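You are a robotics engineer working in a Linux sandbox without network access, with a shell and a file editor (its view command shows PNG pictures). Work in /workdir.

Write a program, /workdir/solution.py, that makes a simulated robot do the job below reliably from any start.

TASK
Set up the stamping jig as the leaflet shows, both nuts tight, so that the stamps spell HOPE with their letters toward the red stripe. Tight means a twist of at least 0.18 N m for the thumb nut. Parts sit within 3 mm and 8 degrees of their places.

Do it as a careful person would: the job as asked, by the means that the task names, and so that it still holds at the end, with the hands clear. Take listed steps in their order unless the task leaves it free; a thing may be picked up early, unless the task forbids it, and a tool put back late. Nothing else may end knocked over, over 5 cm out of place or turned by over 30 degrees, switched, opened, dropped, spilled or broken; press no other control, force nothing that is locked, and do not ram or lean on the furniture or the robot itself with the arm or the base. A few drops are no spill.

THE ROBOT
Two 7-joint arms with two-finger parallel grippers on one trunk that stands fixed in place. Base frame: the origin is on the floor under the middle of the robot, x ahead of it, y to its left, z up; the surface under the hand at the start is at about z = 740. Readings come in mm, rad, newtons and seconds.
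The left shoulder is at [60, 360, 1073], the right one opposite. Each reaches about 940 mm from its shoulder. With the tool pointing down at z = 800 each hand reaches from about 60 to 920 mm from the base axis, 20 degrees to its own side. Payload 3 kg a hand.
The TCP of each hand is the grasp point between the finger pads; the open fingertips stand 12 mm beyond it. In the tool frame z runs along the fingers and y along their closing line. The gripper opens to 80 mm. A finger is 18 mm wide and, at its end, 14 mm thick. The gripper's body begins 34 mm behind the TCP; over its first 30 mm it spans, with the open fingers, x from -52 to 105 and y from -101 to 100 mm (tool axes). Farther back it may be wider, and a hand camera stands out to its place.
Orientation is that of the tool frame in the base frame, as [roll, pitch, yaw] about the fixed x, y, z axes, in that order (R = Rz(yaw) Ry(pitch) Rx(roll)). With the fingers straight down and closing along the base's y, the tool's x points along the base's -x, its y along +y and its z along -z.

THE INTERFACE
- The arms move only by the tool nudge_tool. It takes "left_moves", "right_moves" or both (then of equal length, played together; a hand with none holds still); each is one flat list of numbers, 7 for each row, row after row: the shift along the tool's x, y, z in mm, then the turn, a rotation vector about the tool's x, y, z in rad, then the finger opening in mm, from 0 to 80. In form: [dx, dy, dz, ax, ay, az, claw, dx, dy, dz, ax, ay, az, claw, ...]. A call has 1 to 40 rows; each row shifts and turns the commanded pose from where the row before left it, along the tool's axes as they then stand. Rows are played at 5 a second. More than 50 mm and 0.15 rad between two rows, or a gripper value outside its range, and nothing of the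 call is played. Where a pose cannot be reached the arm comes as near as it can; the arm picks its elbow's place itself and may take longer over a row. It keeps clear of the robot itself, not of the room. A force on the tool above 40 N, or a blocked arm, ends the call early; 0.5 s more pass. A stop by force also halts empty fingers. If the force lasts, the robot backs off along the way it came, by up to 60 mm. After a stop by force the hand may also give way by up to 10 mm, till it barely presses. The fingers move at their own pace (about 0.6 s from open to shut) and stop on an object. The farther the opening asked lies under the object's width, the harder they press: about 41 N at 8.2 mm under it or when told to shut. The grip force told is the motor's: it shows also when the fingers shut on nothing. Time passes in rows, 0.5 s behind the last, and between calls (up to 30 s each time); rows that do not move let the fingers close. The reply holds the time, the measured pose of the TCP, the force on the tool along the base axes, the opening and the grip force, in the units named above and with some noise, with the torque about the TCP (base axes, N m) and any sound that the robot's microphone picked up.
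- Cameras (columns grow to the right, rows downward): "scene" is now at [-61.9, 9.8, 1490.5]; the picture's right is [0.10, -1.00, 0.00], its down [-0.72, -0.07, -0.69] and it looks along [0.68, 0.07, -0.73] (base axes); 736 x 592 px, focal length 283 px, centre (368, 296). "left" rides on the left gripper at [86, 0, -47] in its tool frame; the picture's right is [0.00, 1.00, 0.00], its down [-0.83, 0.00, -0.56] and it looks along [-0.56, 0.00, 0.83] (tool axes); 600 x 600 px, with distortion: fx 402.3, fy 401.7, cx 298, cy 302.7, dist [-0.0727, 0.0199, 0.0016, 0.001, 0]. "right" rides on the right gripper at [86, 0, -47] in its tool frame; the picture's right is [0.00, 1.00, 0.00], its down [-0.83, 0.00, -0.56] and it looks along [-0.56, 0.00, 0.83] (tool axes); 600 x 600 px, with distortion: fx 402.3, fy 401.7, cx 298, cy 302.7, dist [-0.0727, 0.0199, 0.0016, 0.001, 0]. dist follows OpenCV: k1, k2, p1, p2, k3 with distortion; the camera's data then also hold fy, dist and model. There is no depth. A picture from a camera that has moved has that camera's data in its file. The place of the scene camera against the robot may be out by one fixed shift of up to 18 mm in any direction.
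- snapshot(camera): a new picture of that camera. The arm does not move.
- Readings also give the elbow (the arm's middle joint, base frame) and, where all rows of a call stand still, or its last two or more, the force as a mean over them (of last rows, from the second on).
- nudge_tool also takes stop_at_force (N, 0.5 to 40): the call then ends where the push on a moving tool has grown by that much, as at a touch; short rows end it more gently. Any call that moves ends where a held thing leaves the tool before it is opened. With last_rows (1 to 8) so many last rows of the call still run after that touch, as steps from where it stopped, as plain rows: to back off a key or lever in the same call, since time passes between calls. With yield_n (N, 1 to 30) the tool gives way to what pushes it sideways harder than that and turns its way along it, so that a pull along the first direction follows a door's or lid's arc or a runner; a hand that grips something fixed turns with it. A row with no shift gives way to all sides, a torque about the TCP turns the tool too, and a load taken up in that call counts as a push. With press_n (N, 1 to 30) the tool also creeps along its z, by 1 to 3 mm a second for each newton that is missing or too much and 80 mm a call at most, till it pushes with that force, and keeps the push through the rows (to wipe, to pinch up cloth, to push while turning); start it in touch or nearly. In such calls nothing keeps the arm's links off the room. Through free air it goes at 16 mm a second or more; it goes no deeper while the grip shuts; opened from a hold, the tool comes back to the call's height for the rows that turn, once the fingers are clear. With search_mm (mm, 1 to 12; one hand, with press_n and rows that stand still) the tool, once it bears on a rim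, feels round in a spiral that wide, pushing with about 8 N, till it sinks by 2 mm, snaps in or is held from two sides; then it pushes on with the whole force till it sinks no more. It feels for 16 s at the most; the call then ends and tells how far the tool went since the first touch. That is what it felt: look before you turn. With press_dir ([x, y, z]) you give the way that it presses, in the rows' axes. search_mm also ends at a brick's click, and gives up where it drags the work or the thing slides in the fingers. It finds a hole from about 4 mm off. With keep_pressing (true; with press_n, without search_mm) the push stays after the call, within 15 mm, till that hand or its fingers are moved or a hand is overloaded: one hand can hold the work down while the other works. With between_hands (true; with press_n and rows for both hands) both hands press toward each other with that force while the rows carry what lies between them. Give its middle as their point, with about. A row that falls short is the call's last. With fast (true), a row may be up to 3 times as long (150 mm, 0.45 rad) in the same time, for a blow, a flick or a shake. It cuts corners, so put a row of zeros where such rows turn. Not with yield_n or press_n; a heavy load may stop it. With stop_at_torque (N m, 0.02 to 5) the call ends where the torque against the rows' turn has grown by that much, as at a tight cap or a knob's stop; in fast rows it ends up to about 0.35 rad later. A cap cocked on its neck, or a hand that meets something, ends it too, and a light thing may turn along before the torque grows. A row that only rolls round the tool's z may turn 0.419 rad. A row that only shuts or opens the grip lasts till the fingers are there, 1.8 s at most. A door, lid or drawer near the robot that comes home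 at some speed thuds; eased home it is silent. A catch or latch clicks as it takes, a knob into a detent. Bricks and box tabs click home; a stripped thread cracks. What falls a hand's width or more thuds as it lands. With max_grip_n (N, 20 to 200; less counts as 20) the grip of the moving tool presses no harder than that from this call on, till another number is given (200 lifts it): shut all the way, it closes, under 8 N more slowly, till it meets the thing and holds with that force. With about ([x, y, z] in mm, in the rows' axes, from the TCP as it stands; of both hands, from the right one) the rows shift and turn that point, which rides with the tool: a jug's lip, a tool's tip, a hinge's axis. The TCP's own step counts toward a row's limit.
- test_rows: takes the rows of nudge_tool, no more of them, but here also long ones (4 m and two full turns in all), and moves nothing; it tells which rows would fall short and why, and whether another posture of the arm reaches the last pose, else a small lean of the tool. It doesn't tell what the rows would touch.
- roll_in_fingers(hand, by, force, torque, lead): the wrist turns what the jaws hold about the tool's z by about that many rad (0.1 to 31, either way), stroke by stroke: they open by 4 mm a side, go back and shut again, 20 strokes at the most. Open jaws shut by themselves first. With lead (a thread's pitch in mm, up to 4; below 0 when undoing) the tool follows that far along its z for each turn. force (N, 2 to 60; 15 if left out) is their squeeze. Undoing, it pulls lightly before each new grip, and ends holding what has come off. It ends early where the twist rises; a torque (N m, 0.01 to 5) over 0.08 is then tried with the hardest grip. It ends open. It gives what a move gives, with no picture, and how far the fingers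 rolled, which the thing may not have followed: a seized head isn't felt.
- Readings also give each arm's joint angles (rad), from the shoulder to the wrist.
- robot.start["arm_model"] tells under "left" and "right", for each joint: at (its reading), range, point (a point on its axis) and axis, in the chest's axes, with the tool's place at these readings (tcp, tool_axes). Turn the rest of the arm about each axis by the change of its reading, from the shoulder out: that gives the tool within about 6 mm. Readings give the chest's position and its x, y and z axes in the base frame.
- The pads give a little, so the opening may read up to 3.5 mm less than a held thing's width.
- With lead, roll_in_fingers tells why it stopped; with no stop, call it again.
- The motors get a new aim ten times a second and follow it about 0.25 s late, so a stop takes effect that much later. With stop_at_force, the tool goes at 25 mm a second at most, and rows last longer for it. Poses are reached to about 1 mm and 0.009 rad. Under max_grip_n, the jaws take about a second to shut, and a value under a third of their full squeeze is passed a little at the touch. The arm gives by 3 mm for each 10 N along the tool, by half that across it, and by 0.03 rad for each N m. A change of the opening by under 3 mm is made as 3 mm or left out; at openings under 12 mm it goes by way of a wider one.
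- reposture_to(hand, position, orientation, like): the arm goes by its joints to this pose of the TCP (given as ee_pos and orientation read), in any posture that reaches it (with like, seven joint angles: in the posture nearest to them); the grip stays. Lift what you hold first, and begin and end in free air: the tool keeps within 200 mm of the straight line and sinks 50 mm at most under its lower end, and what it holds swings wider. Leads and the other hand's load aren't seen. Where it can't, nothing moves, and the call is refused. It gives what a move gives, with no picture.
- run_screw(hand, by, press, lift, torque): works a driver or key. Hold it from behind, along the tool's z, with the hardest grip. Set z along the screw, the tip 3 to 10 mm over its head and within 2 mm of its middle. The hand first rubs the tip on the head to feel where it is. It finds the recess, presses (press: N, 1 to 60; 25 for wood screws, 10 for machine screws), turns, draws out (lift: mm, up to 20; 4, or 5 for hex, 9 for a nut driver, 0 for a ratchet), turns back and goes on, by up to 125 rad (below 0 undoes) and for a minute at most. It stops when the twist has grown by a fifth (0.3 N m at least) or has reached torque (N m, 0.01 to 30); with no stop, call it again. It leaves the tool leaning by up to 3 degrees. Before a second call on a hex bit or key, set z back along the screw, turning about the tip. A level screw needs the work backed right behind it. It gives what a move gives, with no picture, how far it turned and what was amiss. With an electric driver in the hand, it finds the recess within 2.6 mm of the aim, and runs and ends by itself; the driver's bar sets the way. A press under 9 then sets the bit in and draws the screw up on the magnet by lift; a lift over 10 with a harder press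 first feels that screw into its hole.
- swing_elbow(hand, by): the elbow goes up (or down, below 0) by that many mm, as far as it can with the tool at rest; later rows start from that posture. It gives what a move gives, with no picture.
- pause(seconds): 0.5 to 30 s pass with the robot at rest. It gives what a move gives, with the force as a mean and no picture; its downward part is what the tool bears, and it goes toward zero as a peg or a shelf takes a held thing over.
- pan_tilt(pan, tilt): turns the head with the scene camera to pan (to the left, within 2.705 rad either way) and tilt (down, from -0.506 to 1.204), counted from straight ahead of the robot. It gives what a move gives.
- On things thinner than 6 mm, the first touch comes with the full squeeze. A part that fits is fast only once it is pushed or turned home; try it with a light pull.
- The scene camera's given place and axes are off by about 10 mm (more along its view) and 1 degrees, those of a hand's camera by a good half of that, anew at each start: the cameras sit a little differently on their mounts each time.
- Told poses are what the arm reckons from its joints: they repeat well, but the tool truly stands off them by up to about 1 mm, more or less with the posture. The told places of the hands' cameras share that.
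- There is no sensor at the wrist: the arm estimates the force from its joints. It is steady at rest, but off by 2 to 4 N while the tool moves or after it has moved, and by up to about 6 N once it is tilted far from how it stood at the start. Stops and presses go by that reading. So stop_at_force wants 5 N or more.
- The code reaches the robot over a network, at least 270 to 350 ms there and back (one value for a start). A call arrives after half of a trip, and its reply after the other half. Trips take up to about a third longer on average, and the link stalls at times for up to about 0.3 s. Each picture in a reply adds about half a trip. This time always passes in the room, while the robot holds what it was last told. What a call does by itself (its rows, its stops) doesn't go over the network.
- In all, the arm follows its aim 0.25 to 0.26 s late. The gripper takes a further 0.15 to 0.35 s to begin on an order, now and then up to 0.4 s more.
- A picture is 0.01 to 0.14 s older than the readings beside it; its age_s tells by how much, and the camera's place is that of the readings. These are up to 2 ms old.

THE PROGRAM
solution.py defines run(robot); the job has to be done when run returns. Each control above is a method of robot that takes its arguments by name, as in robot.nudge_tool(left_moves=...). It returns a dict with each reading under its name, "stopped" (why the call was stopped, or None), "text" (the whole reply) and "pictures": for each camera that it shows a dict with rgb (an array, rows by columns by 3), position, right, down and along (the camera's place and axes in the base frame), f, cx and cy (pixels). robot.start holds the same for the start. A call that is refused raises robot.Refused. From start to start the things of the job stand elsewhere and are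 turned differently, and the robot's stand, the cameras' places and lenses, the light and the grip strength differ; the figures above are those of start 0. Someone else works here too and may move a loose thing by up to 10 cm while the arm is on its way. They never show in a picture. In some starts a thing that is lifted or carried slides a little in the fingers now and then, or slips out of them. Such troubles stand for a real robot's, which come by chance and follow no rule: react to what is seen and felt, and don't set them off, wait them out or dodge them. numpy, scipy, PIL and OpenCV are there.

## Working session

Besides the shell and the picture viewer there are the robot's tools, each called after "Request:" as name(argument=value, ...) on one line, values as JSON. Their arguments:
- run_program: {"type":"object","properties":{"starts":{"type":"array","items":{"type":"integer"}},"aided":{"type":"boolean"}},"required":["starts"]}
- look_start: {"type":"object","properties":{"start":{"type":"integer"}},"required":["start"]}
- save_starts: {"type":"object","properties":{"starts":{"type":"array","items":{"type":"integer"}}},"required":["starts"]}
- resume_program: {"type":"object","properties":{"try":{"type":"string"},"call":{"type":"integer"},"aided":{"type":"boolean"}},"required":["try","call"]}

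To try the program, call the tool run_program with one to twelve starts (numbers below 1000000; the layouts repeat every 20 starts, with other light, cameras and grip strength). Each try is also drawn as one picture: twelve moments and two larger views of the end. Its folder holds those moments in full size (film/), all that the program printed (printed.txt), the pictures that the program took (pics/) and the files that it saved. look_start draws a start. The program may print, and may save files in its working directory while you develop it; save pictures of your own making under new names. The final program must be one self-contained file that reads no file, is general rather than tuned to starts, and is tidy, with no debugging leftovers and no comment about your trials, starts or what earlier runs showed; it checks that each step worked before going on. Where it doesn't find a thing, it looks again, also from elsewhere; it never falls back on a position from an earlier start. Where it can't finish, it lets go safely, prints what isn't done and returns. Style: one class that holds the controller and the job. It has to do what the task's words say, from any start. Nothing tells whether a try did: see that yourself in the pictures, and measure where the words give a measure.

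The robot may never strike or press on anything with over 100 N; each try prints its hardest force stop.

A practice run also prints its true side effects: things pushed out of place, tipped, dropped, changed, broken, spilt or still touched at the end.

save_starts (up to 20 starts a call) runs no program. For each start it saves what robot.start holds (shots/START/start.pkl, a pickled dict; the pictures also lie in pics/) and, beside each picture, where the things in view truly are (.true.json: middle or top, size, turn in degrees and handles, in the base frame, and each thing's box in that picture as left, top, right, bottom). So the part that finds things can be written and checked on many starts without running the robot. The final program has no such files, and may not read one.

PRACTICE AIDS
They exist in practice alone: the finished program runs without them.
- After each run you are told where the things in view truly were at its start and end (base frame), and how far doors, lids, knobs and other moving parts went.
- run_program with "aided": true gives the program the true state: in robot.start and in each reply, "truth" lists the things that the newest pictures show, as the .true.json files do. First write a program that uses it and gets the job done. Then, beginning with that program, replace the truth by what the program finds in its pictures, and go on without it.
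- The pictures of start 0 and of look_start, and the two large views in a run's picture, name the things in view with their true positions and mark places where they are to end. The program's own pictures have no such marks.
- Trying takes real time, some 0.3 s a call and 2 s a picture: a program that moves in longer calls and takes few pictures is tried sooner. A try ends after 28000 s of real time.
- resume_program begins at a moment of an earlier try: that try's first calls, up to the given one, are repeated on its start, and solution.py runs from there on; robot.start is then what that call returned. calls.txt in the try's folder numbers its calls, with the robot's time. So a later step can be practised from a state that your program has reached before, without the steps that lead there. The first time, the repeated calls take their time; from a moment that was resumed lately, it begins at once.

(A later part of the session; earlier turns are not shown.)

Request:
run_program(starts=[131,132,133,134,135,136,137,138,139,140,141,149])

```text
start 131: the program ran to its end; ended at 1244 s after 333 calls; force stops 0; side effects: none; picture: runs/050_start131/film.png
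truly, at the start (base frame, mm): brass name plate middle [712.0, 290.0, 760.0], turned -90.0 degrees; stamp guide middle [782.0, 290.0, 759.0], turned -90.0 degrees; blue letter stamp middle [802.0, -105.0, 785.0], turned -90.0 degrees; yellow letter stamp middle [802.0, -25.0, 785.0], turned -90.0 degrees; green letter stamp middle [802.0, -145.0, 785.0], turned -90.0 degrees; orange letter stamp middle [802.0, -65.0, 785.0], turned -90.0 degrees; thumb nut middle [738.0, -179.0, 756.0], turned 70.0 degrees; thumb nut middle [706.0, -36.0, 756.0], turned 124.0 degrees; stamping jig middle [737.0, 100.0, 777.0], turned -90.0 degrees; brown job board middle [767.0, 100.0, 755.0], turned -90.0 degrees; pendant box middle [622.0, -510.0, 749.0], turned -86.0 degrees; wax tin middle [712.0, -510.0, 748.0], turned -90.0 degrees
truly, at the end (base frame, mm): stamp guide middle [738.0, 99.0, 788.0], turned -92.0 degrees; blue letter stamp middle [738.0, 129.0, 814.0], turned -92.0 degrees; yellow letter stamp middle [738.0, 109.0, 814.0], turned -92.0 degrees; green letter stamp middle [738.0, 89.0, 814.0], turned -92.0 degrees; orange letter stamp middle [737.0, 69.0, 814.0], turned -92.0 degrees; thumb nut middle [739.0, 160.0, 805.0], turned 36.0 degrees; thumb nut middle [735.0, 40.0, 805.0], turned 165.0 degrees; teal mailer left front ear middle [455.0, -603.0, 741.0], turned to -0.0 degrees (shut 90.0, open 0.0); teal mailer left inner wall middle [532.0, -536.0, 741.0], turned to -0.0 degrees (shut 90.0, open 0.0); teal mailer left wall top middle [532.0, -565.0, 741.0], turned to -0.0 degrees (shut 90.0, open 0.0); teal mailer left outer wall middle [532.0, -595.0, 741.0], turned to -0.0 degrees (shut 90.0, open 0.0); teal mailer front wall middle [454.0, -710.0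, 741.0], turned to 0.0 degrees (shut 90.0, open 0.0); pendant box middle [622.0, -510.0, 749.0], turned -86.0 degrees; teal mailer left back ear middle [609.0, -603.0, 741.0], turned to 0.0 degrees (shut 90.0, open 0.0); teal mailer middle [532.0, -710.0, 741.0], turned -90.0 degrees; teal mailer back wall middle [610.0, -710.0, 741.0], turned to -0.0 degrees (shut 90.0, open 0.0)
truly, parts that move: teal mailer left front ear turns from 90 (shut) to 0 (open) degrees: -0 at the start, -0 to -0 on the way, -0 at the end; teal mailer left inner wall turns from 90 (shut) to 0 (open) degrees: -0 at the start, -0 to -0 on the way, -0 at the end; teal mailer left wall top turns from 90 (shut) to 0 (open) degrees: -0 at the start, -0 to -0 on the way, -0 at the end; teal mailer left outer wall turns from 90 (shut) to 0 (open) degrees: -0 at the start, -0 to -0 on the way, -0 at the end; teal mailer front wall turns from 90 (shut) to 0 (open) degrees: 0 at the start, 0 to 0 on the way, 0 at the end; teal mailer left back ear turns from 90 (shut) to 0 (open) degrees: 0 at the start, 0 to 0 on the way, 0 at the end; teal mailer left lid wing turns from 90 (shut) to 0 (open) degrees: 0 at the start, 0 to 0 on the way, 0 at the end; teal mailer back wall turns from 90 (shut) to 0 (open) degrees: -0 at the start, -0 to -0 on the way, -0 at the end
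The jig is set up and spells HOPE.

start 132: the program ran to its end; ended at 1103 s after 329 calls; force stops 0; side effects: none; picture: runs/050_start132/film.png
truly, at the start (base frame, mm): brass name plate middle [662.0, 290.0, 760.0], turned -90.0 degrees; stamp guide middle [615.0, 169.0, 759.0], turned -88.0 degrees; blue letter stamp middle [752.0, -105.0, 785.0], turned -90.0 degrees; yellow letter stamp middle [752.0, -25.0, 785.0], turned -90.0 degrees; green letter stamp middle [752.0, -145.0, 785.0], turned -90.0 degrees; orange letter stamp middle [752.0, -65.0, 785.0], turned -90.0 degrees; thumb nut middle [838.0, -143.0, 749.0], turned -144.0 degrees; thumb nut middle [706.0, -155.0, 756.0], turned 28.0 degrees; pendant box middle [572.0, -510.0, 749.0], turned -86.0 degrees; wax tin middle [662.0, -510.0, 748.0], turned -90.0 degrees; stamping jig middle [687.0, 100.0, 777.0], turned -90.0 degrees; teal mailer left inner wall middle [482.0, -536.0, 741.0], turned to -0.0 degrees (shut 90.0, open 0.0); brown job board middle [717.0, 100.0, 755.0], turned -90.0 degrees; teal mailer left wall top middle [482.0, -565.0, 741.0], turned to -0.0 degrees (shut 90.0, open 0.0)
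truly, at the end (base frame, mm): stamp guide middle [685.0, 100.0, 788.0], turned -90.0 degrees; blue letter stamp middle [685.0, 131.0, 814.0], turned -90.0 degrees; yellow letter stamp middle [685.0, 110.0, 814.0], turned -89.0 degrees; green letter stamp middle [686.0, 90.0, 814.0], turned -90.0 degrees; orange letter stamp middle [686.0, 70.0, 814.0], turned -90.0 degrees; thumb nut middle [685.0, 160.0, 805.0], turned -82.0 degrees; thumb nut middle [686.0, 40.0, 805.0], turned -60.0 degrees; teal mailer left inner wall middle [482.0, -536.0, 741.0], turned to -0.0 degrees (shut 90.0, open 0.0); teal mailer left front ear middle [406.0, -603.0, 741.0], turned to -0.0 degrees (shut 90.0, open 0.0); teal mailer left wall top middle [482.0, -565.0, 741.0], turned to -0.0 degrees (shut 90.0, open 0.0); teal mailer left outer wall middle [482.0, -595.0, 741.0], turned to -0.0 degrees (shut 90.0, open 0.0); pendant box middle [572.0, -510.0, 749.0], turned -86.0 degrees; teal mailer left back ear middle [559.0, -603.0, 741.0], turned to 0.0 degrees (shut 90.0, open 0.0); teal mailer front wall middle [405.0, -710.0, 741.0], turned to 0.0 degrees (shut 90.0, open 0.0); teal mailer middle [482.0, -710.0, 741.0], turned -90.0 degrees; wax tin middle [662.0, -510.0, 748.0], turned -90.0 degrees
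truly, parts that move: teal mailer left inner wall turns from 90 (shut) to 0 (open) degrees: -0 at the start, -0 to -0 on the way, -0 at the end; teal mailer left wall top turns from 90 (shut) to 0 (open) degrees: -0 at the start, -0 to -0 on the way, -0 at the end; teal mailer left front ear turns from 90 (shut) to 0 (open) degrees: -0 at the start, -0 to -0 on the way, -0 at the end; teal mailer left outer wall turns from 90 (shut) to 0 (open) degrees: -0 at the start, -0 to -0 on the way, -0 at the end; teal mailer left back ear turns from 90 (shut) to 0 (open) degrees: 0 at the start, 0 to 0 on the way, 0 at the end; teal mailer front wall turns from 90 (shut) to 0 (open) degrees: 0 at the start, 0 to 0 on the way, 0 at the end
The jig is set up and spells HOPE.

start 133: the program ran to its end; ended at 1011 s after 320 calls; force stops 0; side effects: none; picture: runs/050_start133/film.png
truly, at the start (base frame, mm): brass name plate middle [662.0, 240.0, 760.0], turned -90.0 degrees; stamp guide middle [596.0, 188.0, 757.0], turned 71.0 degrees; blue letter stamp middle [752.0, -155.0, 785.0], turned -90.0 degrees; yellow letter stamp middle [752.0, -75.0, 785.0], turned -90.0 degrees; green letter stamp middle [752.0, -195.0, 785.0], turned -90.0 degrees; orange letter stamp middle [752.0, -115.0, 785.0], turned -90.0 degrees; thumb nut middle [710.0, -197.0, 756.0], turned 95.0 degrees; thumb nut middle [608.0, -181.0, 756.0], turned -17.0 degrees; stamping jig middle [687.0, 50.0, 777.0], turned -90.0 degrees; brown job board middle [717.0, 50.0, 755.0], turned -90.0 degrees; pendant box middle [572.0, -560.0, 749.0], turned -86.0 degrees
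truly, at the end (base frame, mm): brass name plate middle [689.0, 51.0, 778.0], turned -89.0 degrees; stamp guide middle [690.0, 51.0, 788.0], turned 91.0 degrees; blue letter stamp middle [690.0, 81.0, 814.0], turned -89.0 degrees; yellow letter stamp middle [690.0, 61.0, 814.0], turned -89.0 degrees; green letter stamp middle [691.0, 40.0, 814.0], turned -89.0 degrees; orange letter stamp middle [691.0, 21.0, 814.0], turned -89.0 degrees; thumb nut middle [690.0, -9.0, 805.0], turned 4.0 degrees; thumb nut middle [688.0, 111.0, 805.0], turned -45.0 degrees; teal mailer left inner wall middle [482.0, -586.0, 741.0], turned to -0.0 degrees (shut 90.0, open 0.0); teal mailer left wall top middle [482.0, -615.0, 741.0], turned to -0.0 degrees (shut 90.0, open 0.0); teal mailer left front ear middle [406.0, -653.0, 741.0], turned to -0.0 degrees (shut 90.0, open 0.0); teal mailer left outer wall middle [482.0, -645.0, 741.0], turned to -0.0 degrees (shut 90.0, open 0.0); pendant box middle [572.0, -560.0, 749.0], turned -86.0 degrees; teal mailer left back ear middle [559.0, -653.0, 741.0], turned to 0.0 degrees (shut 90.0, open 0.0); teal mailer front wall middle [405.0, -760.0, 741.0], turned to 0.0 degrees (shut 90.0, open 0.0); wax tin middle [662.0, -560.0, 748.0], turned -90.0 degrees
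truly, parts that move: teal mailer left inner wall turns from 90 (shut) to 0 (open) degrees: -0 at the start, -0 to -0 on the way, -0 at the end; teal mailer left wall top turns from 90 (shut) to 0 (open) degrees: -0 at the start, -0 to -0 on the way, -0 at the end; teal mailer left front ear turns from 90 (shut) to 0 (open) degrees: -0 at the start, -0 to -0 on the way, -0 at the end; teal mailer left outer wall turns from 90 (shut) to 0 (open) degrees: -0 at the start, -0 to -0 on the way, -0 at the end; teal mailer left back ear turns from 90 (shut) to 0 (open) degrees: 0 at the start, 0 to 0 on the way, 0 at the end; teal mailer front wall turns from 90 (shut) to 0 (open) degrees: 0 at the start, 0 to 0 on the way, 0 at the end
the nut slipped out of the fingers
The jig is set up and spells HOPE.

start 134: the program ran to its end; ended at 1509 s after 441 calls; force stops 0; side effects: none; picture: runs/050_start134/film.png
truly, at the start (base frame, mm): brass name plate middle [562.0, 290.0, 760.0], turned -90.0 degrees; stamp guide middle [632.0, 290.0, 759.0], turned -90.0 degrees; blue letter stamp middle [652.0, -105.0, 785.0], turned -90.0 degrees; yellow letter stamp middle [652.0, -25.0, 785.0], turned -90.0 degrees; green letter stamp middle [652.0, -145.0, 785.0], turned -90.0 degrees; orange letter stamp middle [652.0, -65.0, 785.0], turned -90.0 degrees; thumb nut middle [584.0, -95.0, 756.0], turned -94.0 degrees; thumb nut middle [537.0, -190.0, 749.0], turned -38.0 degrees; stamping jig middle [587.0, 100.0, 777.0], turned -90.0 degrees; brown job board middle [617.0, 100.0, 755.0], turned -90.0 degrees; wax tin middle [562.0, -510.0, 748.0], turned -90.0 degrees; pendant box middle [472.0, -510.0, 749.0], turned -86.0 degrees; teal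 mailer left inner wall middle [382.0, -536.0, 741.0], turned to -0.0 degrees (shut 90.0, open 0.0)
truly, at the end (base frame, mm): brass name plate middle [586.0, 99.0, 778.0], turned 89.0 degrees; stamp guide middle [585.0, 99.0, 788.0], turned -91.0 degrees; blue letter stamp middle [586.0, 129.0, 814.0], turned -91.0 degrees; yellow letter stamp middle [585.0, 109.0, 814.0], turned -91.0 degrees; green letter stamp middle [585.0, 89.0, 814.0], turned -91.0 degrees; orange letter stamp middle [585.0, 69.0, 814.0], turned -91.0 degrees; thumb nut middle [585.0, 40.0, 805.0], turned -36.0 degrees; thumb nut middle [587.0, 160.0, 805.0], turned 26.0 degrees; teal mailer left inner wall middle [382.0, -536.0, 741.0], turned to -0.0 degrees (shut 90.0, open 0.0); pendant box middle [472.0, -510.0, 749.0], turned -86.0 degrees; teal mailer left wall top middle [382.0, -565.0, 741.0], turned to -0.0 degrees (shut 90.0, open 0.0); teal mailer left outer wall middle [382.0, -595.0, 741.0], turned to -0.0 degrees (shut 90.0, open 0.0); teal mailer left back ear middle [459.0, -603.0, 741.0], turned to 0.0 degrees (shut 90.0, open 0.0); teal mailer left front ear middle [306.0, -603.0, 741.0], turned to -0.0 degrees (shut 90.0, open 0.0); wax tin middle [562.0, -510.0, 748.0], turned -90.0 degrees; teal mailer left lid wing middle [537.0, -614.0, 741.0], turned to 0.0 degrees (shut 90.0, open 0.0)
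truly, parts that move: teal mailer left inner wall turns from 90 (shut) to 0 (open) degrees: -0 at the start, -0 to -0 on the way, -0 at the end; teal mailer left wall top turns from 90 (shut) to 0 (open) degrees: -0 at the start, -0 to -0 on the way, -0 at the end; teal mailer left outer wall turns from 90 (shut) to 0 (open) degrees: -0 at the start, -0 to -0 on the way, -0 at the end; teal mailer left back ear turns from 90 (shut) to 0 (open) degrees: 0 at the start, 0 to 0 on the way, 0 at the end; teal mailer left front ear turns from 90 (shut) to 0 (open) degrees: -0 at the start, -0 to -0 on the way, -0 at the end; teal mailer left lid wing turns from 90 (shut) to 0 (open) degrees: 0 at the start, 0 to 0 on the way, 0 at the end
the plate slipped out of the fingers
the nut is not where it was
the stamp slipped out of the fingers
The jig is set up and spells HOPE.

start 135: the program ran to its end; ended at 1265 s after 359 calls; force stops 0; side effects: none; picture: runs/050_start135/film.png
truly, at the start (base frame, mm): brass name plate middle [562.0, 290.0, 760.0], turned -90.0 degrees; stamp guide middle [632.0, 290.0, 759.0], turned -90.0 degrees; blue letter stamp middle [652.0, -105.0, 785.0], turned -90.0 degrees; yellow letter stamp middle [652.0, -25.0, 785.0], turned -90.0 degrees; green letter stamp middle [652.0, -145.0, 785.0], turned -90.0 degrees; orange letter stamp middle [652.0, -65.0, 785.0], turned -90.0 degrees; thumb nut middle [497.0, 80.0, 749.0], turned 6.0 degrees; thumb nut middle [611.0, -123.0, 756.0], turned -19.0 degrees; stamping jig middle [587.0, 100.0, 777.0], turned -90.0 degrees; brown job board middle [617.0, 100.0, 755.0], turned -90.0 degrees; stamping jig leaflet middle [865.0, 44.0, 873.0], turned -94.0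 degrees
truly, at the end (base frame, mm): brass name plate middle [585.0, 100.0, 778.0], turned -91.0 degrees; stamp guide middle [585.0, 101.0, 788.0], turned -91.0 degrees; blue letter stamp middle [586.0, 130.0, 814.0], turned -91.0 degrees; yellow letter stamp middle [585.0, 110.0, 814.0], turned -91.0 degrees; green letter stamp middle [585.0, 90.0, 814.0], turned -91.0 degrees; orange letter stamp middle [585.0, 70.0, 814.0], turned -91.0 degrees; thumb nut middle [586.0, 160.0, 805.0], turned -24.0 degrees; thumb nut middle [584.0, 40.0, 805.0], turned -124.0 degrees; pendant box middle [472.0, -510.0, 749.0], turned -86.0 degrees; teal mailer left inner wall middle [382.0, -536.0, 741.0], turned to -0.0 degrees (shut 90.0, open 0.0); teal mailer left wall top middle [382.0, -565.0, 741.0], turned to -0.0 degrees (shut 90.0, open 0.0); teal mailer left outer wall middle [382.0, -595.0, 741.0], turned to -0.0 degrees (shut 90.0, open 0.0); teal mailer left back ear middle [459.0, -603.0, 741.0], turned to 0.0 degrees (shut 90.0, open 0.0); teal mailer left front ear middle [305.0, -603.0, 741.0], turned to -0.0 degrees (shut 90.0, open 0.0); wax tin middle [562.0, -510.0, 748.0], turned -90.0 degrees; teal mailer left lid wing middle [537.0, -614.0, 741.0], turned to 0.0 degrees (shut 90.0, open 0.0)
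truly, parts that move: teal mailer left inner wall turns from 90 (shut) to 0 (open) degrees: -0 at the start, -0 to -0 on the way, -0 at the end; teal mailer left wall top turns from 90 (shut) to 0 (open) degrees: -0 at the start, -0 to -0 on the way, -0 at the end; teal mailer left outer wall turns from 90 (shut) to 0 (open) degrees: -0 at the start, -0 to -0 on the way, -0 at the end; teal mailer left back ear turns from 90 (shut) to 0 (open) degrees: 0 at the start, 0 to 0 on the way, 0 at the end; teal mailer left front ear turns from 90 (shut) to 0 (open) degrees: -0 at the start, -0 to -0 on the way, -0 at the end; teal mailer left lid wing turns from 90 (shut) to 0 (open) degrees: 0 at the start, 0 to 0 on the way, 0 at the end
The jig is set up and spells HOPE.

start 136: the program ran to its end; ended at 1285 s after 378 calls; force stops 0; side effects: none; picture: runs/050_start136/film.png
truly, at the start (base frame, mm): brass name plate middle [562.0, 290.0, 760.0], turned -90.0 degrees; stamp guide middle [631.0, 275.0, 759.0], turned 97.0 degrees; blue letter stamp middle [652.0, -105.0, 785.0], turned -90.0 degrees; yellow letter stamp middle [652.0, -25.0, 785.0], turned -90.0 degrees; green letter stamp middle [652.0, -145.0, 785.0], turned -90.0 degrees; orange letter stamp middle [652.0, -65.0, 785.0], turned -90.0 degrees; thumb nut middle [697.0, -53.0, 756.0], turned -145.0 degrees; thumb nut middle [498.0, -105.0, 750.0], turned -105.0 degrees; stamping jig middle [587.0, 100.0, 777.0], turned -90.0 degrees; pendant box middle [472.0, -510.0, 749.0], turned -86.0 degrees; wax tin middle [562.0, -510.0, 748.0], turned -90.0 degrees; brown job board middle [617.0, 100.0, 755.0], turned -90.0 degrees; stamping jig leaflet middle [880.0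, 171.0, 873.0], turned -92.0 degrees
truly, at the end (base frame, mm): brass name plate middle [584.0, 99.0, 778.0], turned -91.0 degrees; stamp guide middle [585.0, 100.0, 788.0], turned 89.0 degrees; blue letter stamp middle [586.0, 130.0, 814.0], turned -91.0 degrees; yellow letter stamp middle [585.0, 110.0, 814.0], turned -91.0 degrees; green letter stamp middle [585.0, 90.0, 814.0], turned -91.0 degrees; orange letter stamp middle [585.0, 70.0, 814.0], turned -91.0 degrees; thumb nut middle [584.0, 40.0, 805.0], turned -71.0 degrees; thumb nut middle [585.0, 160.0, 805.0], turned -120.0 degrees; pendant box middle [472.0, -510.0, 749.0], turned -86.0 degrees; teal mailer left inner wall middle [382.0, -536.0, 741.0], turned to -0.0 degrees (shut 90.0, open 0.0); teal mailer left wall top middle [382.0, -565.0, 741.0], turned to -0.0 degrees (shut 90.0, open 0.0); teal mailer left outer wall middle [382.0, -595.0, 741.0], turned to -0.0 degrees (shut 90.0, open 0.0); teal mailer left back ear middle [459.0, -603.0, 741.0], turned to 0.0 degrees (shut 90.0, open 0.0); teal mailer left front ear middle [306.0, -603.0, 741.0], turned to -0.0 degrees (shut 90.0, open 0.0); wax tin middle [562.0, -510.0, 748.0], turned -90.0 degrees; teal mailer left lid wing middle [537.0, -614.0, 741.0], turned to 0.0 degrees (shut 90.0, open 0.0)
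truly, parts that move: teal mailer left inner wall turns from 90 (shut) to 0 (open) degrees: -0 at the start, -0 to -0 on the way, -0 at the end; teal mailer left wall top turns from 90 (shut) to 0 (open) degrees: -0 at the start, -0 to -0 on the way, -0 at the end; teal mailer left outer wall turns from 90 (shut) to 0 (open) degrees: -0 at the start, -0 to -0 on the way, -0 at the end; teal mailer left back ear turns from 90 (shut) to 0 (open) degrees: 0 at the start, 0 to 0 on the way, 0 at the end; teal mailer left front ear turns from 90 (shut) to 0 (open) degrees: -0 at the start, -0 to -0 on the way, -0 at the end; teal mailer left lid wing turns from 90 (shut) to 0 (open) degrees: 0 at the start, 0 to 0 on the way, 0 at the end
The jig is set up and spells HOPE.

start 137: the program ran to its end; ended at 1228 s after 335 calls; force stops 0; side effects: none; picture: runs/050_start137/film.png
truly, at the start (base frame, mm): brass name plate middle [562.0, 140.0, 760.0], turned -90.0 degrees; stamp guide middle [632.0, 140.0, 759.0], turned -90.0 degrees; blue letter stamp middle [652.0, -255.0, 785.0], turned -90.0 degrees; yellow letter stamp middle [652.0, -175.0, 785.0], turned -90.0 degrees; green letter stamp middle [652.0, -295.0, 785.0], turned -90.0 degrees; orange letter stamp middle [652.0, -215.0, 785.0], turned -90.0 degrees; thumb nut middle [619.0, -251.0, 756.0], turned 6.0 degrees; thumb nut middle [546.0, -326.0, 756.0], turned 55.0 degrees; stamping jig middle [587.0, -50.0, 777.0], turned -90.0 degrees; brown job board middle [617.0, -50.0, 755.0], turned -90.0 degrees; pendant box middle [472.0, -660.0, 749.0], turned -86.0 degrees; stamping jig leaflet middle [902.0, -21.0, 873.0], turned -86.0 degrees
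truly, at the end (base frame, mm): brass name plate middle [588.0, -51.0, 778.0], turned -90.0 degrees; stamp guide middle [588.0, -51.0, 788.0], turned -90.0 degrees; blue letter stamp middle [589.0, -20.0, 814.0], turned -90.0 degrees; yellow letter stamp middle [589.0, -41.0, 814.0], turned -90.0 degrees; green letter stamp middle [589.0, -61.0, 814.0], turned -90.0 degrees; orange letter stamp middle [588.0, -80.0, 814.0], turned -90.0 degrees; thumb nut middle [588.0, 10.0, 805.0], turned 42.0 degrees; thumb nut middle [587.0, -110.0, 805.0], turned 45.0 degrees; pendant box middle [472.0, -660.0, 749.0], turned -86.0 degrees; teal mailer left inner wall middle [382.0, -686.0, 741.0], turned to -0.0 degrees (shut 90.0, open 0.0); teal mailer left wall top middle [382.0, -715.0, 741.0], turned to -0.0 degrees (shut 90.0, open 0.0); wax tin middle [562.0, -660.0, 748.0], turned -90.0 degrees; teal mailer left outer wall middle [382.0, -745.0, 741.0], turned to -0.0 degrees (shut 90.0, open 0.0); teal mailer left back ear middle [459.0, -753.0, 741.0], turned to 0.0 degrees (shut 90.0, open 0.0); teal mailer left front ear middle [306.0, -753.0, 741.0], turned to -0.0 degrees (shut 90.0, open 0.0); teal mailer left lid wing middle [537.0, -764.0, 741.0], turned to 0.0 degrees (shut 90.0, open 0.0)
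truly, parts that move: teal mailer left inner wall turns from 90 (shut) to 0 (open) degrees: -0 at the start, -0 to -0 on the way, -0 at the end; teal mailer left wall top turns from 90 (shut) to 0 (open) degrees: -0 at the start, -0 to -0 on the way, -0 at the end; teal mailer left outer wall turns from 90 (shut) to 0 (open) degrees: -0 at the start, -0 to -0 on the way, -0 at the end; teal mailer left back ear turns from 90 (shut) to 0 (open) degrees: 0 at the start, 0 to 0 on the way, 0 at the end; teal mailer left front ear turns from 90 (shut) to 0 (open) degrees: -0 at the start, -0 to -0 on the way, -0 at the end; teal mailer left lid wing turns from 90 (shut) to 0 (open) degrees: 0 at the start, 0 to 0 on the way, 0 at the end
The jig is set up and spells HOPE.

start 138: the program ran to its end; ended at 969 s after 302 calls; force stops 0; side effects: none; picture: runs/050_start138/film.png
truly, at the start (base frame, mm): brass name plate middle [712.0, 140.0, 760.0], turned -90.0 degrees; stamp guide middle [782.0, 140.0, 759.0], turned -90.0 degrees; blue letter stamp middle [802.0, -255.0, 785.0], turned -90.0 degrees; yellow letter stamp middle [802.0, -175.0, 785.0], turned -90.0 degrees; green letter stamp middle [802.0, -295.0, 785.0], turned -90.0 degrees; orange letter stamp middle [802.0, -215.0, 785.0], turned -90.0 degrees; thumb nut middle [663.0, -307.0, 756.0], turned -117.0 degrees; thumb nut middle [868.0, -303.0, 756.0], turned 98.0 degrees; stamping jig middle [737.0, -50.0, 777.0], turned -90.0 degrees; brown job board middle [767.0, -50.0, 755.0], turned -90.0 degrees; pendant box middle [622.0, -660.0, 749.0], turned -86.0 degrees
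truly, at the end (base frame, mm): brass name plate middle [736.0, -51.0, 778.0], turned -90.0 degrees; stamp guide middle [737.0, -50.0, 788.0], turned -90.0 degrees; blue letter stamp middle [737.0, -20.0, 814.0], turned -90.0 degrees; yellow letter stamp middle [737.0, -41.0, 814.0], turned -90.0 degrees; green letter stamp middle [737.0, -60.0, 814.0], turned -91.0 degrees; orange letter stamp middle [737.0, -80.0, 814.0], turned -90.0 degrees; thumb nut middle [736.0, -110.0, 805.0], turned -128.0 degrees; thumb nut middle [737.0, 10.0, 805.0], turned 144.0 degrees; teal mailer left inner wall middle [532.0, -686.0, 741.0], turned to -0.0 degrees (shut 90.0, open 0.0); teal mailer left wall top middle [532.0, -715.0, 741.0], turned to -0.0 degrees (shut 90.0, open 0.0); teal mailer left front ear middle [456.0, -753.0, 741.0], turned to -0.0 degrees (shut 90.0, open 0.0); pendant box middle [622.0, -660.0, 749.0], turned -86.0 degrees; teal mailer left outer wall middle [532.0, -745.0, 741.0], turned to -0.0 degrees (shut 90.0, open 0.0); teal mailer left back ear middle [609.0, -753.0, 741.0], turned to 0.0 degrees (shut 90.0, open 0.0); wax tin middle [712.0, -660.0, 748.0], turned -90.0 degrees
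truly, parts that move: teal mailer left inner wall turns from 90 (shut) to 0 (open) degrees: -0 at the start, -0 to -0 on the way, -0 at the end; teal mailer left wall top turns from 90 (shut) to 0 (open) degrees: -0 at the start, -0 to -0 on the way, -0 at the end; teal mailer left front ear turns from 90 (shut) to 0 (open) degrees: -0 at the start, -0 to -0 on the way, -0 at the end; teal mailer left outer wall turns from 90 (shut) to 0 (open) degrees: -0 at the start, -0 to -0 on the way, -0 at the end; teal mailer left back ear turns from 90 (shut) to 0 (open) degrees: 0 at the start, 0 to 0 on the way, 0 at the end
The jig is set up and spells HOPE.

start 139: the program ran to its end; ended at 1166 s after 339 calls; force stops 0; side effects: none; picture: runs/050_start139/film.png
truly, at the start (base frame, mm): brass name plate middle [562.0, 190.0, 760.0], turned -90.0 degrees; stamp guide middle [632.0, 190.0, 759.0], turned -90.0 degrees; blue letter stamp middle [652.0, -205.0, 785.0], turned -90.0 degrees; yellow letter stamp middle [652.0, -125.0, 785.0], turned -90.0 degrees; green letter stamp middle [652.0, -245.0, 785.0], turned -90.0 degrees; orange letter stamp middle [652.0, -165.0, 785.0], turned -90.0 degrees; thumb nut middle [569.0, -243.0, 756.0], turned 177.0 degrees; thumb nut middle [497.0, -235.0, 750.0], turned 87.0 degrees; stamping jig middle [587.0, 0.0, 777.0], turned -90.0 degrees; brown job board middle [617.0, 0.0, 755.0], turned -90.0 degrees; wax tin middle [562.0, -610.0, 748.0], turned -90.0 degrees; stamping jig leaflet middle [884.0, 55.0, 873.0], turned -85.0 degrees
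truly, at the end (base frame, mm): brass name plate middle [585.0, -1.0, 778.0], turned -90.0 degrees; stamp guide middle [584.0, -1.0, 788.0], turned -90.0 degrees; blue letter stamp middle [584.0, 30.0, 814.0], turned -90.0 degrees; yellow letter stamp middle [584.0, 10.0, 814.0], turned -90.0 degrees; green letter stamp middle [584.0, -10.0, 814.0], turned -90.0 degrees; orange letter stamp middle [585.0, -30.0, 814.0], turned -90.0 degrees; thumb nut middle [585.0, -60.0, 805.0], turned -156.0 degrees; thumb nut middle [585.0, 60.0, 805.0], turned 63.0 degrees; pendant box middle [472.0, -610.0, 749.0], turned -86.0 degrees; teal mailer left inner wall middle [382.0, -636.0, 741.0], turned to -0.0 degrees (shut 90.0, open 0.0); teal mailer left wall top middle [382.0, -665.0, 741.0], turned to -0.0 degrees (shut 90.0, open 0.0); wax tin middle [562.0, -610.0, 748.0], turned -90.0 degrees; teal mailer left outer wall middle [382.0, -695.0, 741.0], turned to -0.0 degrees (shut 90.0, open 0.0); teal mailer left back ear middle [459.0, -703.0, 741.0], turned to 0.0 degrees (shut 90.0, open 0.0); teal mailer left front ear middle [306.0, -703.0, 741.0], turned to -0.0 degrees (shut 90.0, open 0.0); teal mailer left lid wing middle [537.0, -714.0, 741.0], turned to 0.0 degrees (shut 90.0, open 0.0)
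truly, parts that move: teal mailer left inner wall turns from 90 (shut) to 0 (open) degrees: -0 at the start, -0 to -0 on the way, -0 at the end; teal mailer left wall top turns from 90 (shut) to 0 (open) degrees: -0 at the start, -0 to -0 on the way, -0 at the end; teal mailer left outer wall turns from 90 (shut) to 0 (open) degrees: -0 at the start, -0 to -0 on the way, -0 at the end; teal mailer left back ear turns from 90 (shut) to 0 (open) degrees: 0 at the start, 0 to 0 on the way, 0 at the end; teal mailer left lid wing turns from 90 (shut) to 0 (open) degrees: 0 at the start, 0 to 0 on the way, 0 at the end; teal mailer left front ear turns from 90 (shut) to 0 (open) degrees: -0 at the start, -0 to -0 on the way, -0 at the end
The jig is set up and spells HOPE.

start 140: the program ran to its end; ended at 915 s after 300 calls; force stops 0; side effects: none; picture: runs/050_start140/film.png
truly, at the start (base frame, mm): brass name plate middle [612.0, 240.0, 760.0], turned -90.0 degrees; stamp guide middle [570.0, 100.0, 759.0], turned -88.0 degrees; blue letter stamp middle [702.0, -155.0, 785.0], turned -90.0 degrees; yellow letter stamp middle [702.0, -75.0, 785.0], turned -90.0 degrees; green letter stamp middle [702.0, -195.0, 785.0], turned -90.0 degrees; orange letter stamp middle [702.0, -115.0, 785.0], turned -90.0 degrees; thumb nut middle [767.0, -203.0, 756.0], turned 167.0 degrees; thumb nut middle [649.0, -223.0, 756.0], turned 60.0 degrees; stamping jig middle [637.0, 50.0, 777.0], turned -90.0 degrees; brown job board middle [667.0, 50.0, 755.0], turned -90.0 degrees; pendant box middle [522.0, -560.0, 749.0], turned -86.0 degrees; wax tin middle [612.0, -560.0, 748.0], turned -90.0 degrees; stamping jig leaflet middle [921.0,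 135.0, 873.0], turned -97.0 degrees; teal mailer left inner wall middle [432.0, -586.0, 741.0], turned to -0.0 degrees (shut 90.0, open 0.0); teal mailer left wall top middle [432.0, -615.0, 741.0], turned to -0.0 degrees (shut 90.0, open 0.0)
truly, at the end (base frame, mm): brass name plate middle [633.0, 49.0, 778.0], turned -91.0 degrees; stamp guide middle [633.0, 49.0, 788.0], turned -91.0 degrees; blue letter stamp middle [634.0, 79.0, 814.0], turned -91.0 degrees; yellow letter stamp middle [633.0, 59.0, 814.0], turned -91.0 degrees; green letter stamp middle [633.0, 39.0, 814.0], turned -91.0 degrees; orange letter stamp middle [633.0, 19.0, 814.0], turned -91.0 degrees; thumb nut middle [633.0, -11.0, 805.0], turned 115.0 degrees; thumb nut middle [635.0, 109.0, 805.0], turned -178.0 degrees; teal mailer left inner wall middle [432.0, -586.0, 741.0], turned to -0.0 degrees (shut 90.0, open 0.0); teal mailer left wall top middle [432.0, -615.0, 741.0], turned to -0.0 degrees (shut 90.0, open 0.0); pendant box middle [522.0, -560.0, 749.0], turned -86.0 degrees; teal mailer left outer wall middle [432.0, -645.0, 741.0], turned to -0.0 degrees (shut 90.0, open 0.0); teal mailer left front ear middle [356.0, -653.0, 741.0], turned to -0.0 degrees (shut 90.0, open 0.0); teal mailer left back ear middle [509.0, -653.0, 741.0], turned to 0.0 degrees (shut 90.0, open 0.0); wax tin middle [612.0, -560.0, 748.0], turned -90.0 degrees; teal mailer left lid wing middle [587.0, -664.0, 741.0], turned to 0.0 degrees (shut 90.0, open 0.0)
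truly, parts that move: teal mailer left inner wall turns from 90 (shut) to 0 (open) degrees: -0 at the start, -0 to -0 on the way, -0 at the end; teal mailer left wall top turns from 90 (shut) to 0 (open) degrees: -0 at the start, -0 to -0 on the way, -0 at the end; teal mailer left outer wall turns from 90 (shut) to 0 (open) degrees: -0 at the start, -0 to -0 on the way, -0 at the end; teal mailer left front ear turns from 90 (shut) to 0 (open) degrees: -0 at the start, -0 to -0 on the way, -0 at the end; teal mailer left back ear turns from 90 (shut) to 0 (open) degrees: 0 at the start, 0 to 0 on the way, 0 at the end; teal mailer left lid wing turns from 90 (shut) to 0 (open) degrees: 0 at the start, 0 to 0 on the way, 0 at the end
the nut slipped out of the fingers
The jig is set up and spells HOPE.

start 141: the program ran to its end; ended at 867 s after 283 calls; force stops 0; side effects: none; picture: runs/050_start141/film.png
truly, at the start (base frame, mm): brass name plate middle [562.0, 240.0, 760.0], turned -90.0 degrees; stamp guide middle [632.0, 240.0, 759.0], turned -90.0 degrees; blue letter stamp middle [652.0, -155.0, 785.0], turned -90.0 degrees; yellow letter stamp middle [652.0, -75.0, 785.0], turned -90.0 degrees; green letter stamp middle [652.0, -195.0, 785.0], turned -90.0 degrees; orange letter stamp middle [652.0, -115.0, 785.0], turned -90.0 degrees; thumb nut middle [696.0, -147.0, 756.0], turned 71.0 degrees; thumb nut middle [599.0, -166.0, 756.0], turned 28.0 degrees; stamping jig middle [587.0, 50.0, 777.0], turned -90.0 degrees; stamping jig leaflet middle [862.0, 46.0, 873.0], turned -89.0 degrees; brown job board middle [617.0, 50.0, 755.0], turned -90.0 degrees; pendant box middle [472.0, -560.0, 749.0], turned -86.0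 degrees; wax tin middle [562.0, -560.0, 748.0], turned -90.0 degrees; teal mailer left inner wall middle [382.0, -586.0, 741.0], turned to -0.0 degrees (shut 90.0, open 0.0)
truly, at the end (base frame, mm): brass name plate middle [586.0, 50.0, 778.0], turned -90.0 degrees; stamp guide middle [586.0, 49.0, 788.0], turned -90.0 degrees; blue letter stamp middle [586.0, 79.0, 814.0], turned -90.0 degrees; yellow letter stamp middle [586.0, 59.0, 814.0], turned -90.0 degrees; green letter stamp middle [586.0, 39.0, 814.0], turned -90.0 degrees; orange letter stamp middle [586.0, 19.0, 814.0], turned -90.0 degrees; thumb nut middle [586.0, 110.0, 805.0], turned 152.0 degrees; thumb nut middle [586.0, -10.0, 805.0], turned -69.0 degrees; pendant box middle [472.0, -560.0, 749.0], turned -86.0 degrees; teal mailer left inner wall middle [382.0, -586.0, 741.0], turned to -0.0 degrees (shut 90.0, open 0.0); teal mailer left wall top middle [382.0, -615.0, 741.0], turned to -0.0 degrees (shut 90.0, open 0.0); teal mailer left outer wall middle [382.0, -645.0, 741.0], turned to -0.0 degrees (shut 90.0, open 0.0); teal mailer left back ear middle [459.0, -653.0, 741.0], turned to 0.0 degrees (shut 90.0, open 0.0); wax tin middle [562.0, -560.0, 748.0], turned -90.0 degrees; teal mailer left front ear middle [306.0, -653.0, 741.0], turned to -0.0 degrees (shut 90.0, open 0.0); teal mailer left lid wing middle [537.0, -664.0, 741.0], turned to 0.0 degrees (shut 90.0, open 0.0)
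truly, parts that move: teal mailer left inner wall turns from 90 (shut) to 0 (open) degrees: -0 at the start, -0 to -0 on the way, -0 at the end; teal mailer left wall top turns from 90 (shut) to 0 (open) degrees: -0 at the start, -0 to -0 on the way, -0 at the end; teal mailer left outer wall turns from 90 (shut) to 0 (open) degrees: -0 at the start, -0 to -0 on the way, -0 at the end; teal mailer left back ear turns from 90 (shut) to 0 (open) degrees: 0 at the start, 0 to 0 on the way, 0 at the end; teal mailer left front ear turns from 90 (shut) to 0 (open) degrees: -0 at the start, -0 to -0 on the way, -0 at the end; teal mailer left lid wing turns from 90 (shut) to 0 (open) degrees: 0 at the start, 0 to 0 on the way, 0 at the end
The jig is set up and spells HOPE.

start 149: the program ran to its end; ended at 1050 s after 337 calls; force stops 1, the hardest at 40 N; side effects: none; picture: runs/050_start149/film.png
truly, at the start (base frame, mm): brass name plate middle [662.0, 190.0, 760.0], turned -90.0 degrees; stamp guide middle [732.0, 190.0, 759.0], turned -90.0 degrees; blue letter stamp middle [752.0, -205.0, 785.0], turned -90.0 degrees; yellow letter stamp middle [752.0, -125.0, 785.0], turned -90.0 degrees; green letter stamp middle [752.0, -245.0, 785.0], turned -90.0 degrees; orange letter stamp middle [752.0, -165.0, 785.0], turned -90.0 degrees; thumb nut middle [619.0, 150.0, 756.0], turned 153.0 degrees; thumb nut middle [824.0, -192.0, 756.0], turned -160.0 degrees; stamping jig middle [687.0, 0.0, 777.0], turned -90.0 degrees; brown job board middle [717.0, 0.0, 755.0], turned -90.0 degrees; pendant box middle [572.0, -610.0, 749.0], turned -86.0 degrees
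truly, at the end (base frame, mm): stamp guide middle [684.0, 1.0, 788.0], turned -90.0 degrees; blue letter stamp middle [683.0, 31.0, 814.0], turned -90.0 degrees; yellow letter stamp middle [683.0, 11.0, 814.0], turned -90.0 degrees; green letter stamp middle [684.0, -9.0, 814.0], turned -90.0 degrees; orange letter stamp middle [684.0, -29.0, 814.0], turned -90.0 degrees; thumb nut middle [684.0, 60.0, 805.0], turned 144.0 degrees; thumb nut middle [685.0, -60.0, 805.0], turned -121.0 degrees; teal mailer left inner wall middle [482.0, -636.0, 741.0], turned to -0.0 degrees (shut 90.0, open 0.0); teal mailer left wall top middle [482.0, -665.0, 741.0], turned to -0.0 degrees (shut 90.0, open 0.0); pendant box middle [572.0, -610.0, 749.0], turned -86.0 degrees; teal mailer left front ear middle [406.0, -703.0, 741.0], turned to -0.0 degrees (shut 90.0, open 0.0); teal mailer left outer wall middle [482.0, -695.0, 741.0], turned to -0.0 degrees (shut 90.0, open 0.0); teal mailer left back ear middle [559.0, -703.0, 741.0], turned to 0.0 degrees (shut 90.0, open 0.0); wax tin middle [662.0, -610.0, 748.0], turned -90.0 degrees; teal mailer front wall middle [405.0, -810.0, 741.0], turned to 0.0 degrees (shut 90.0, open 0.0); teal mailer middle [482.0, -810.0, 741.0], turned -90.0 degrees
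truly, parts that move: teal mailer left inner wall turns from 90 (shut) to 0 (open) degrees: -0 at the start, -0 to -0 on the way, -0 at the end; teal mailer left wall top turns from 90 (shut) to 0 (open) degrees: -0 at the start, -0 to -0 on the way, -0 at the end; teal mailer left front ear turns from 90 (shut) to 0 (open) degrees: -0 at the start, -0 to -0 on the way, -0 at the end; teal mailer left outer wall turns from 90 (shut) to 0 (open) degrees: -0 at the start, -0 to -0 on the way, -0 at the end; teal mailer left back ear turns from 90 (shut) to 0 (open) degrees: 0 at the start, 0 to 0 on the way, 0 at the end; teal mailer front wall turns from 90 (shut) to 0 (open) degrees: 0 at the start, 0 to 0 on the way, 0 at the end
the nut is not where it was
The jig is set up and spells HOPE.
```

```bash
cd /workdir && cmp solution.py keep/solution050.py && echo same && wc solution.py && ls runs | tail -15 && cat runs/050_start149/printed.txt | tail -60
```

```text
same
 1598 10141 84091 solution.py
047_start129
048_start129
049_start129
050_start131
050_start132
050_start133
050_start134
050_start135
050_start136
050_start137
050_start138
050_start139
050_start140
050_start141
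050_start149
the nut is not where it was
The jig is set up and spells HOPE.
```

```bash
cd /workdir && ls runs/050_start149 runs/050_start149/film && grep -n -i -E "force|stop" runs/050_start149/calls.txt | head -40; wc -l runs/050_start149/calls.txt
```

```text
runs/050_start149:
calls.txt
film
film.png
pics
printed.txt
solution.py

runs/050_start149/film:
00_0s.png
01_26s.png
02_54s.png
03_85s.png
04_132s.png
05_171s.png
06_225s.png
07_302s.png
08_515s.png
09_660s.png
10_864s.png
11_1050s.png
337 runs/050_start149/calls.txt
```

```bash
cd /workdir && head -5 runs/050_start149/calls.txt | cut -c1-300; cut -c1-160 runs/050_start149/calls.txt | sed -n 1,140p
```

```text
1 5.1 s nudge_tool
2 8.8 s nudge_tool
3 9.0 s snapshot
4 11.0 s nudge_tool
5 11.3 s snapshot
1 5.1 s nudge_tool
2 8.8 s nudge_tool
3 9.0 s snapshot
4 11.0 s nudge_tool
5 11.3 s snapshot
6 14.5 s nudge_tool
7 14.8 s snapshot
8 18.2 s nudge_tool
9 18.6 s snapshot
10 22.2 s nudge_tool
11 22.4 s snapshot
12 26.5 s nudge_tool
13 26.8 s snapshot
14 29.8 s nudge_tool
15 30.1 s snapshot
16 37.4 s nudge_tool
17 37.8 s snapshot
18 41.3 s nudge_tool
19 41.5 s snapshot
20 45.6 s nudge_tool
21 45.9 s snapshot
22 49.9 s nudge_tool
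23 50.2 s snapshot
24 54.0 s nudge_tool
25 58.5 s nudge_tool
26 58.9 s snapshot
27 62.1 s nudge_tool
28 62.4 s snapshot
29 65.8 s nudge_tool
30 66.2 s snapshot
31 69.8 s nudge_tool
32 70.1 s snapshot
33 74.1 s nudge_tool
34 74.5 s snapshot
35 77.5 s nudge_tool
36 77.8 s snapshot
37 84.7 s nudge_tool
38 85.0 s snapshot
39 89.0 s nudge_tool
40 89.4 s snapshot
41 93.4 s nudge_tool
42 93.7 s snapshot
43 116.8 s nudge_tool
44 118.6 s nudge_tool
45 118.8 s snapshot
46 120.5 s nudge_tool
47 121.8 s nudge_tool
48 123.8 s nudge_tool
49 125.7 s nudge_tool
50 127.7 s nudge_tool
51 128.9 s nudge_tool
52 129.2 s snapshot
53 132.3 s nudge_tool
54 132.6 s snapshot
55 134.0 s nudge_tool
56 135.2 s nudge_tool
57 136.4 s nudge_tool
58 137.7 s nudge_tool
59 138.9 s nudge_tool
60 143.9 s nudge_tool
61 144.2 s snapshot
62 146.0 s nudge_tool
63 147.4 s nudge_tool
64 147.7 s snapshot
65 151.1 s nudge_tool
66 152.7 s nudge_tool
67 153.0 s snapshot
68 154.7 s nudge_tool
69 155.9 s nudge_tool
70 157.9 s nudge_tool
71 159.8 s nudge_tool
72 161.8 s nudge_tool
73 163.1 s nudge_tool
74 163.3 s snapshot
75 166.7 s nudge_tool
76 167.0 s snapshot
77 168.5 s nudge_tool
78 169.7 s nudge_tool
79 170.9 s nudge_tool
80 172.2 s nudge_tool
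81 173.4 s nudge_tool
82 174.7 s nudge_tool
83 175.9 s nudge_tool
84 177.2 s nudge_tool
85 178.6 s nudge_tool
86 181.2 s nudge_tool
87 184.3 s nudge_tool
88 184.6 s snapshot
89 187.4 s nudge_tool
90 188.9 s nudge_tool
91 189.2 s snapshot
92 208.2 s nudge_tool
93 210.4 s nudge_tool
94 216.3 s nudge_tool
95 218.2 s nudge_tool
96 218.6 s snapshot
97 224.9 s nudge_tool
98 226.7 s nudge_tool
99 231.0 s nudge_tool
100 231.3 s snapshot
101 235.4 s nudge_tool
102 235.7 s snapshot
103 239.7 s nudge_tool
104 240.0 s snapshot
105 243.9 s nudge_tool
106 248.3 s nudge_tool
107 248.5 s snapshot
108 252.6 s nudge_tool
109 252.9 s snapshot
110 257.0 s nudge_tool
111 257.3 s snapshot
112 285.4 s nudge_tool
113 289.8 s nudge_tool
114 291.9 s nudge_tool
115 292.2 s snapshot
116 294.0 s nudge_tool
117 295.2 s nudge_tool
118 296.3 s nudge_tool
119 298.4 s nudge_tool
120 300.2 s nudge_tool
121 302.2 s nudge_tool
122 303.4 s nudge_tool
123 303.7 s snapshot
124 306.4 s nudge_tool
125 306.7 s snapshot
126 308.1 s nudge_tool
127 309.4 s nudge_tool
128 310.6 s nudge_tool
129 311.9 s nudge_tool
130 313.2 s nudge_tool
131 314.4 s nudge_tool
132 316.3 s nudge_tool
133 316.6 s snapshot
134 320.1 s nudge_tool
135 322.4 s nudge_tool
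136 324.0 s nudge_tool
137 325.4 s nudge_tool
138 329.9 s nudge_tool
139 331.7 s nudge_tool
140 333.1 s nudge_tool
```

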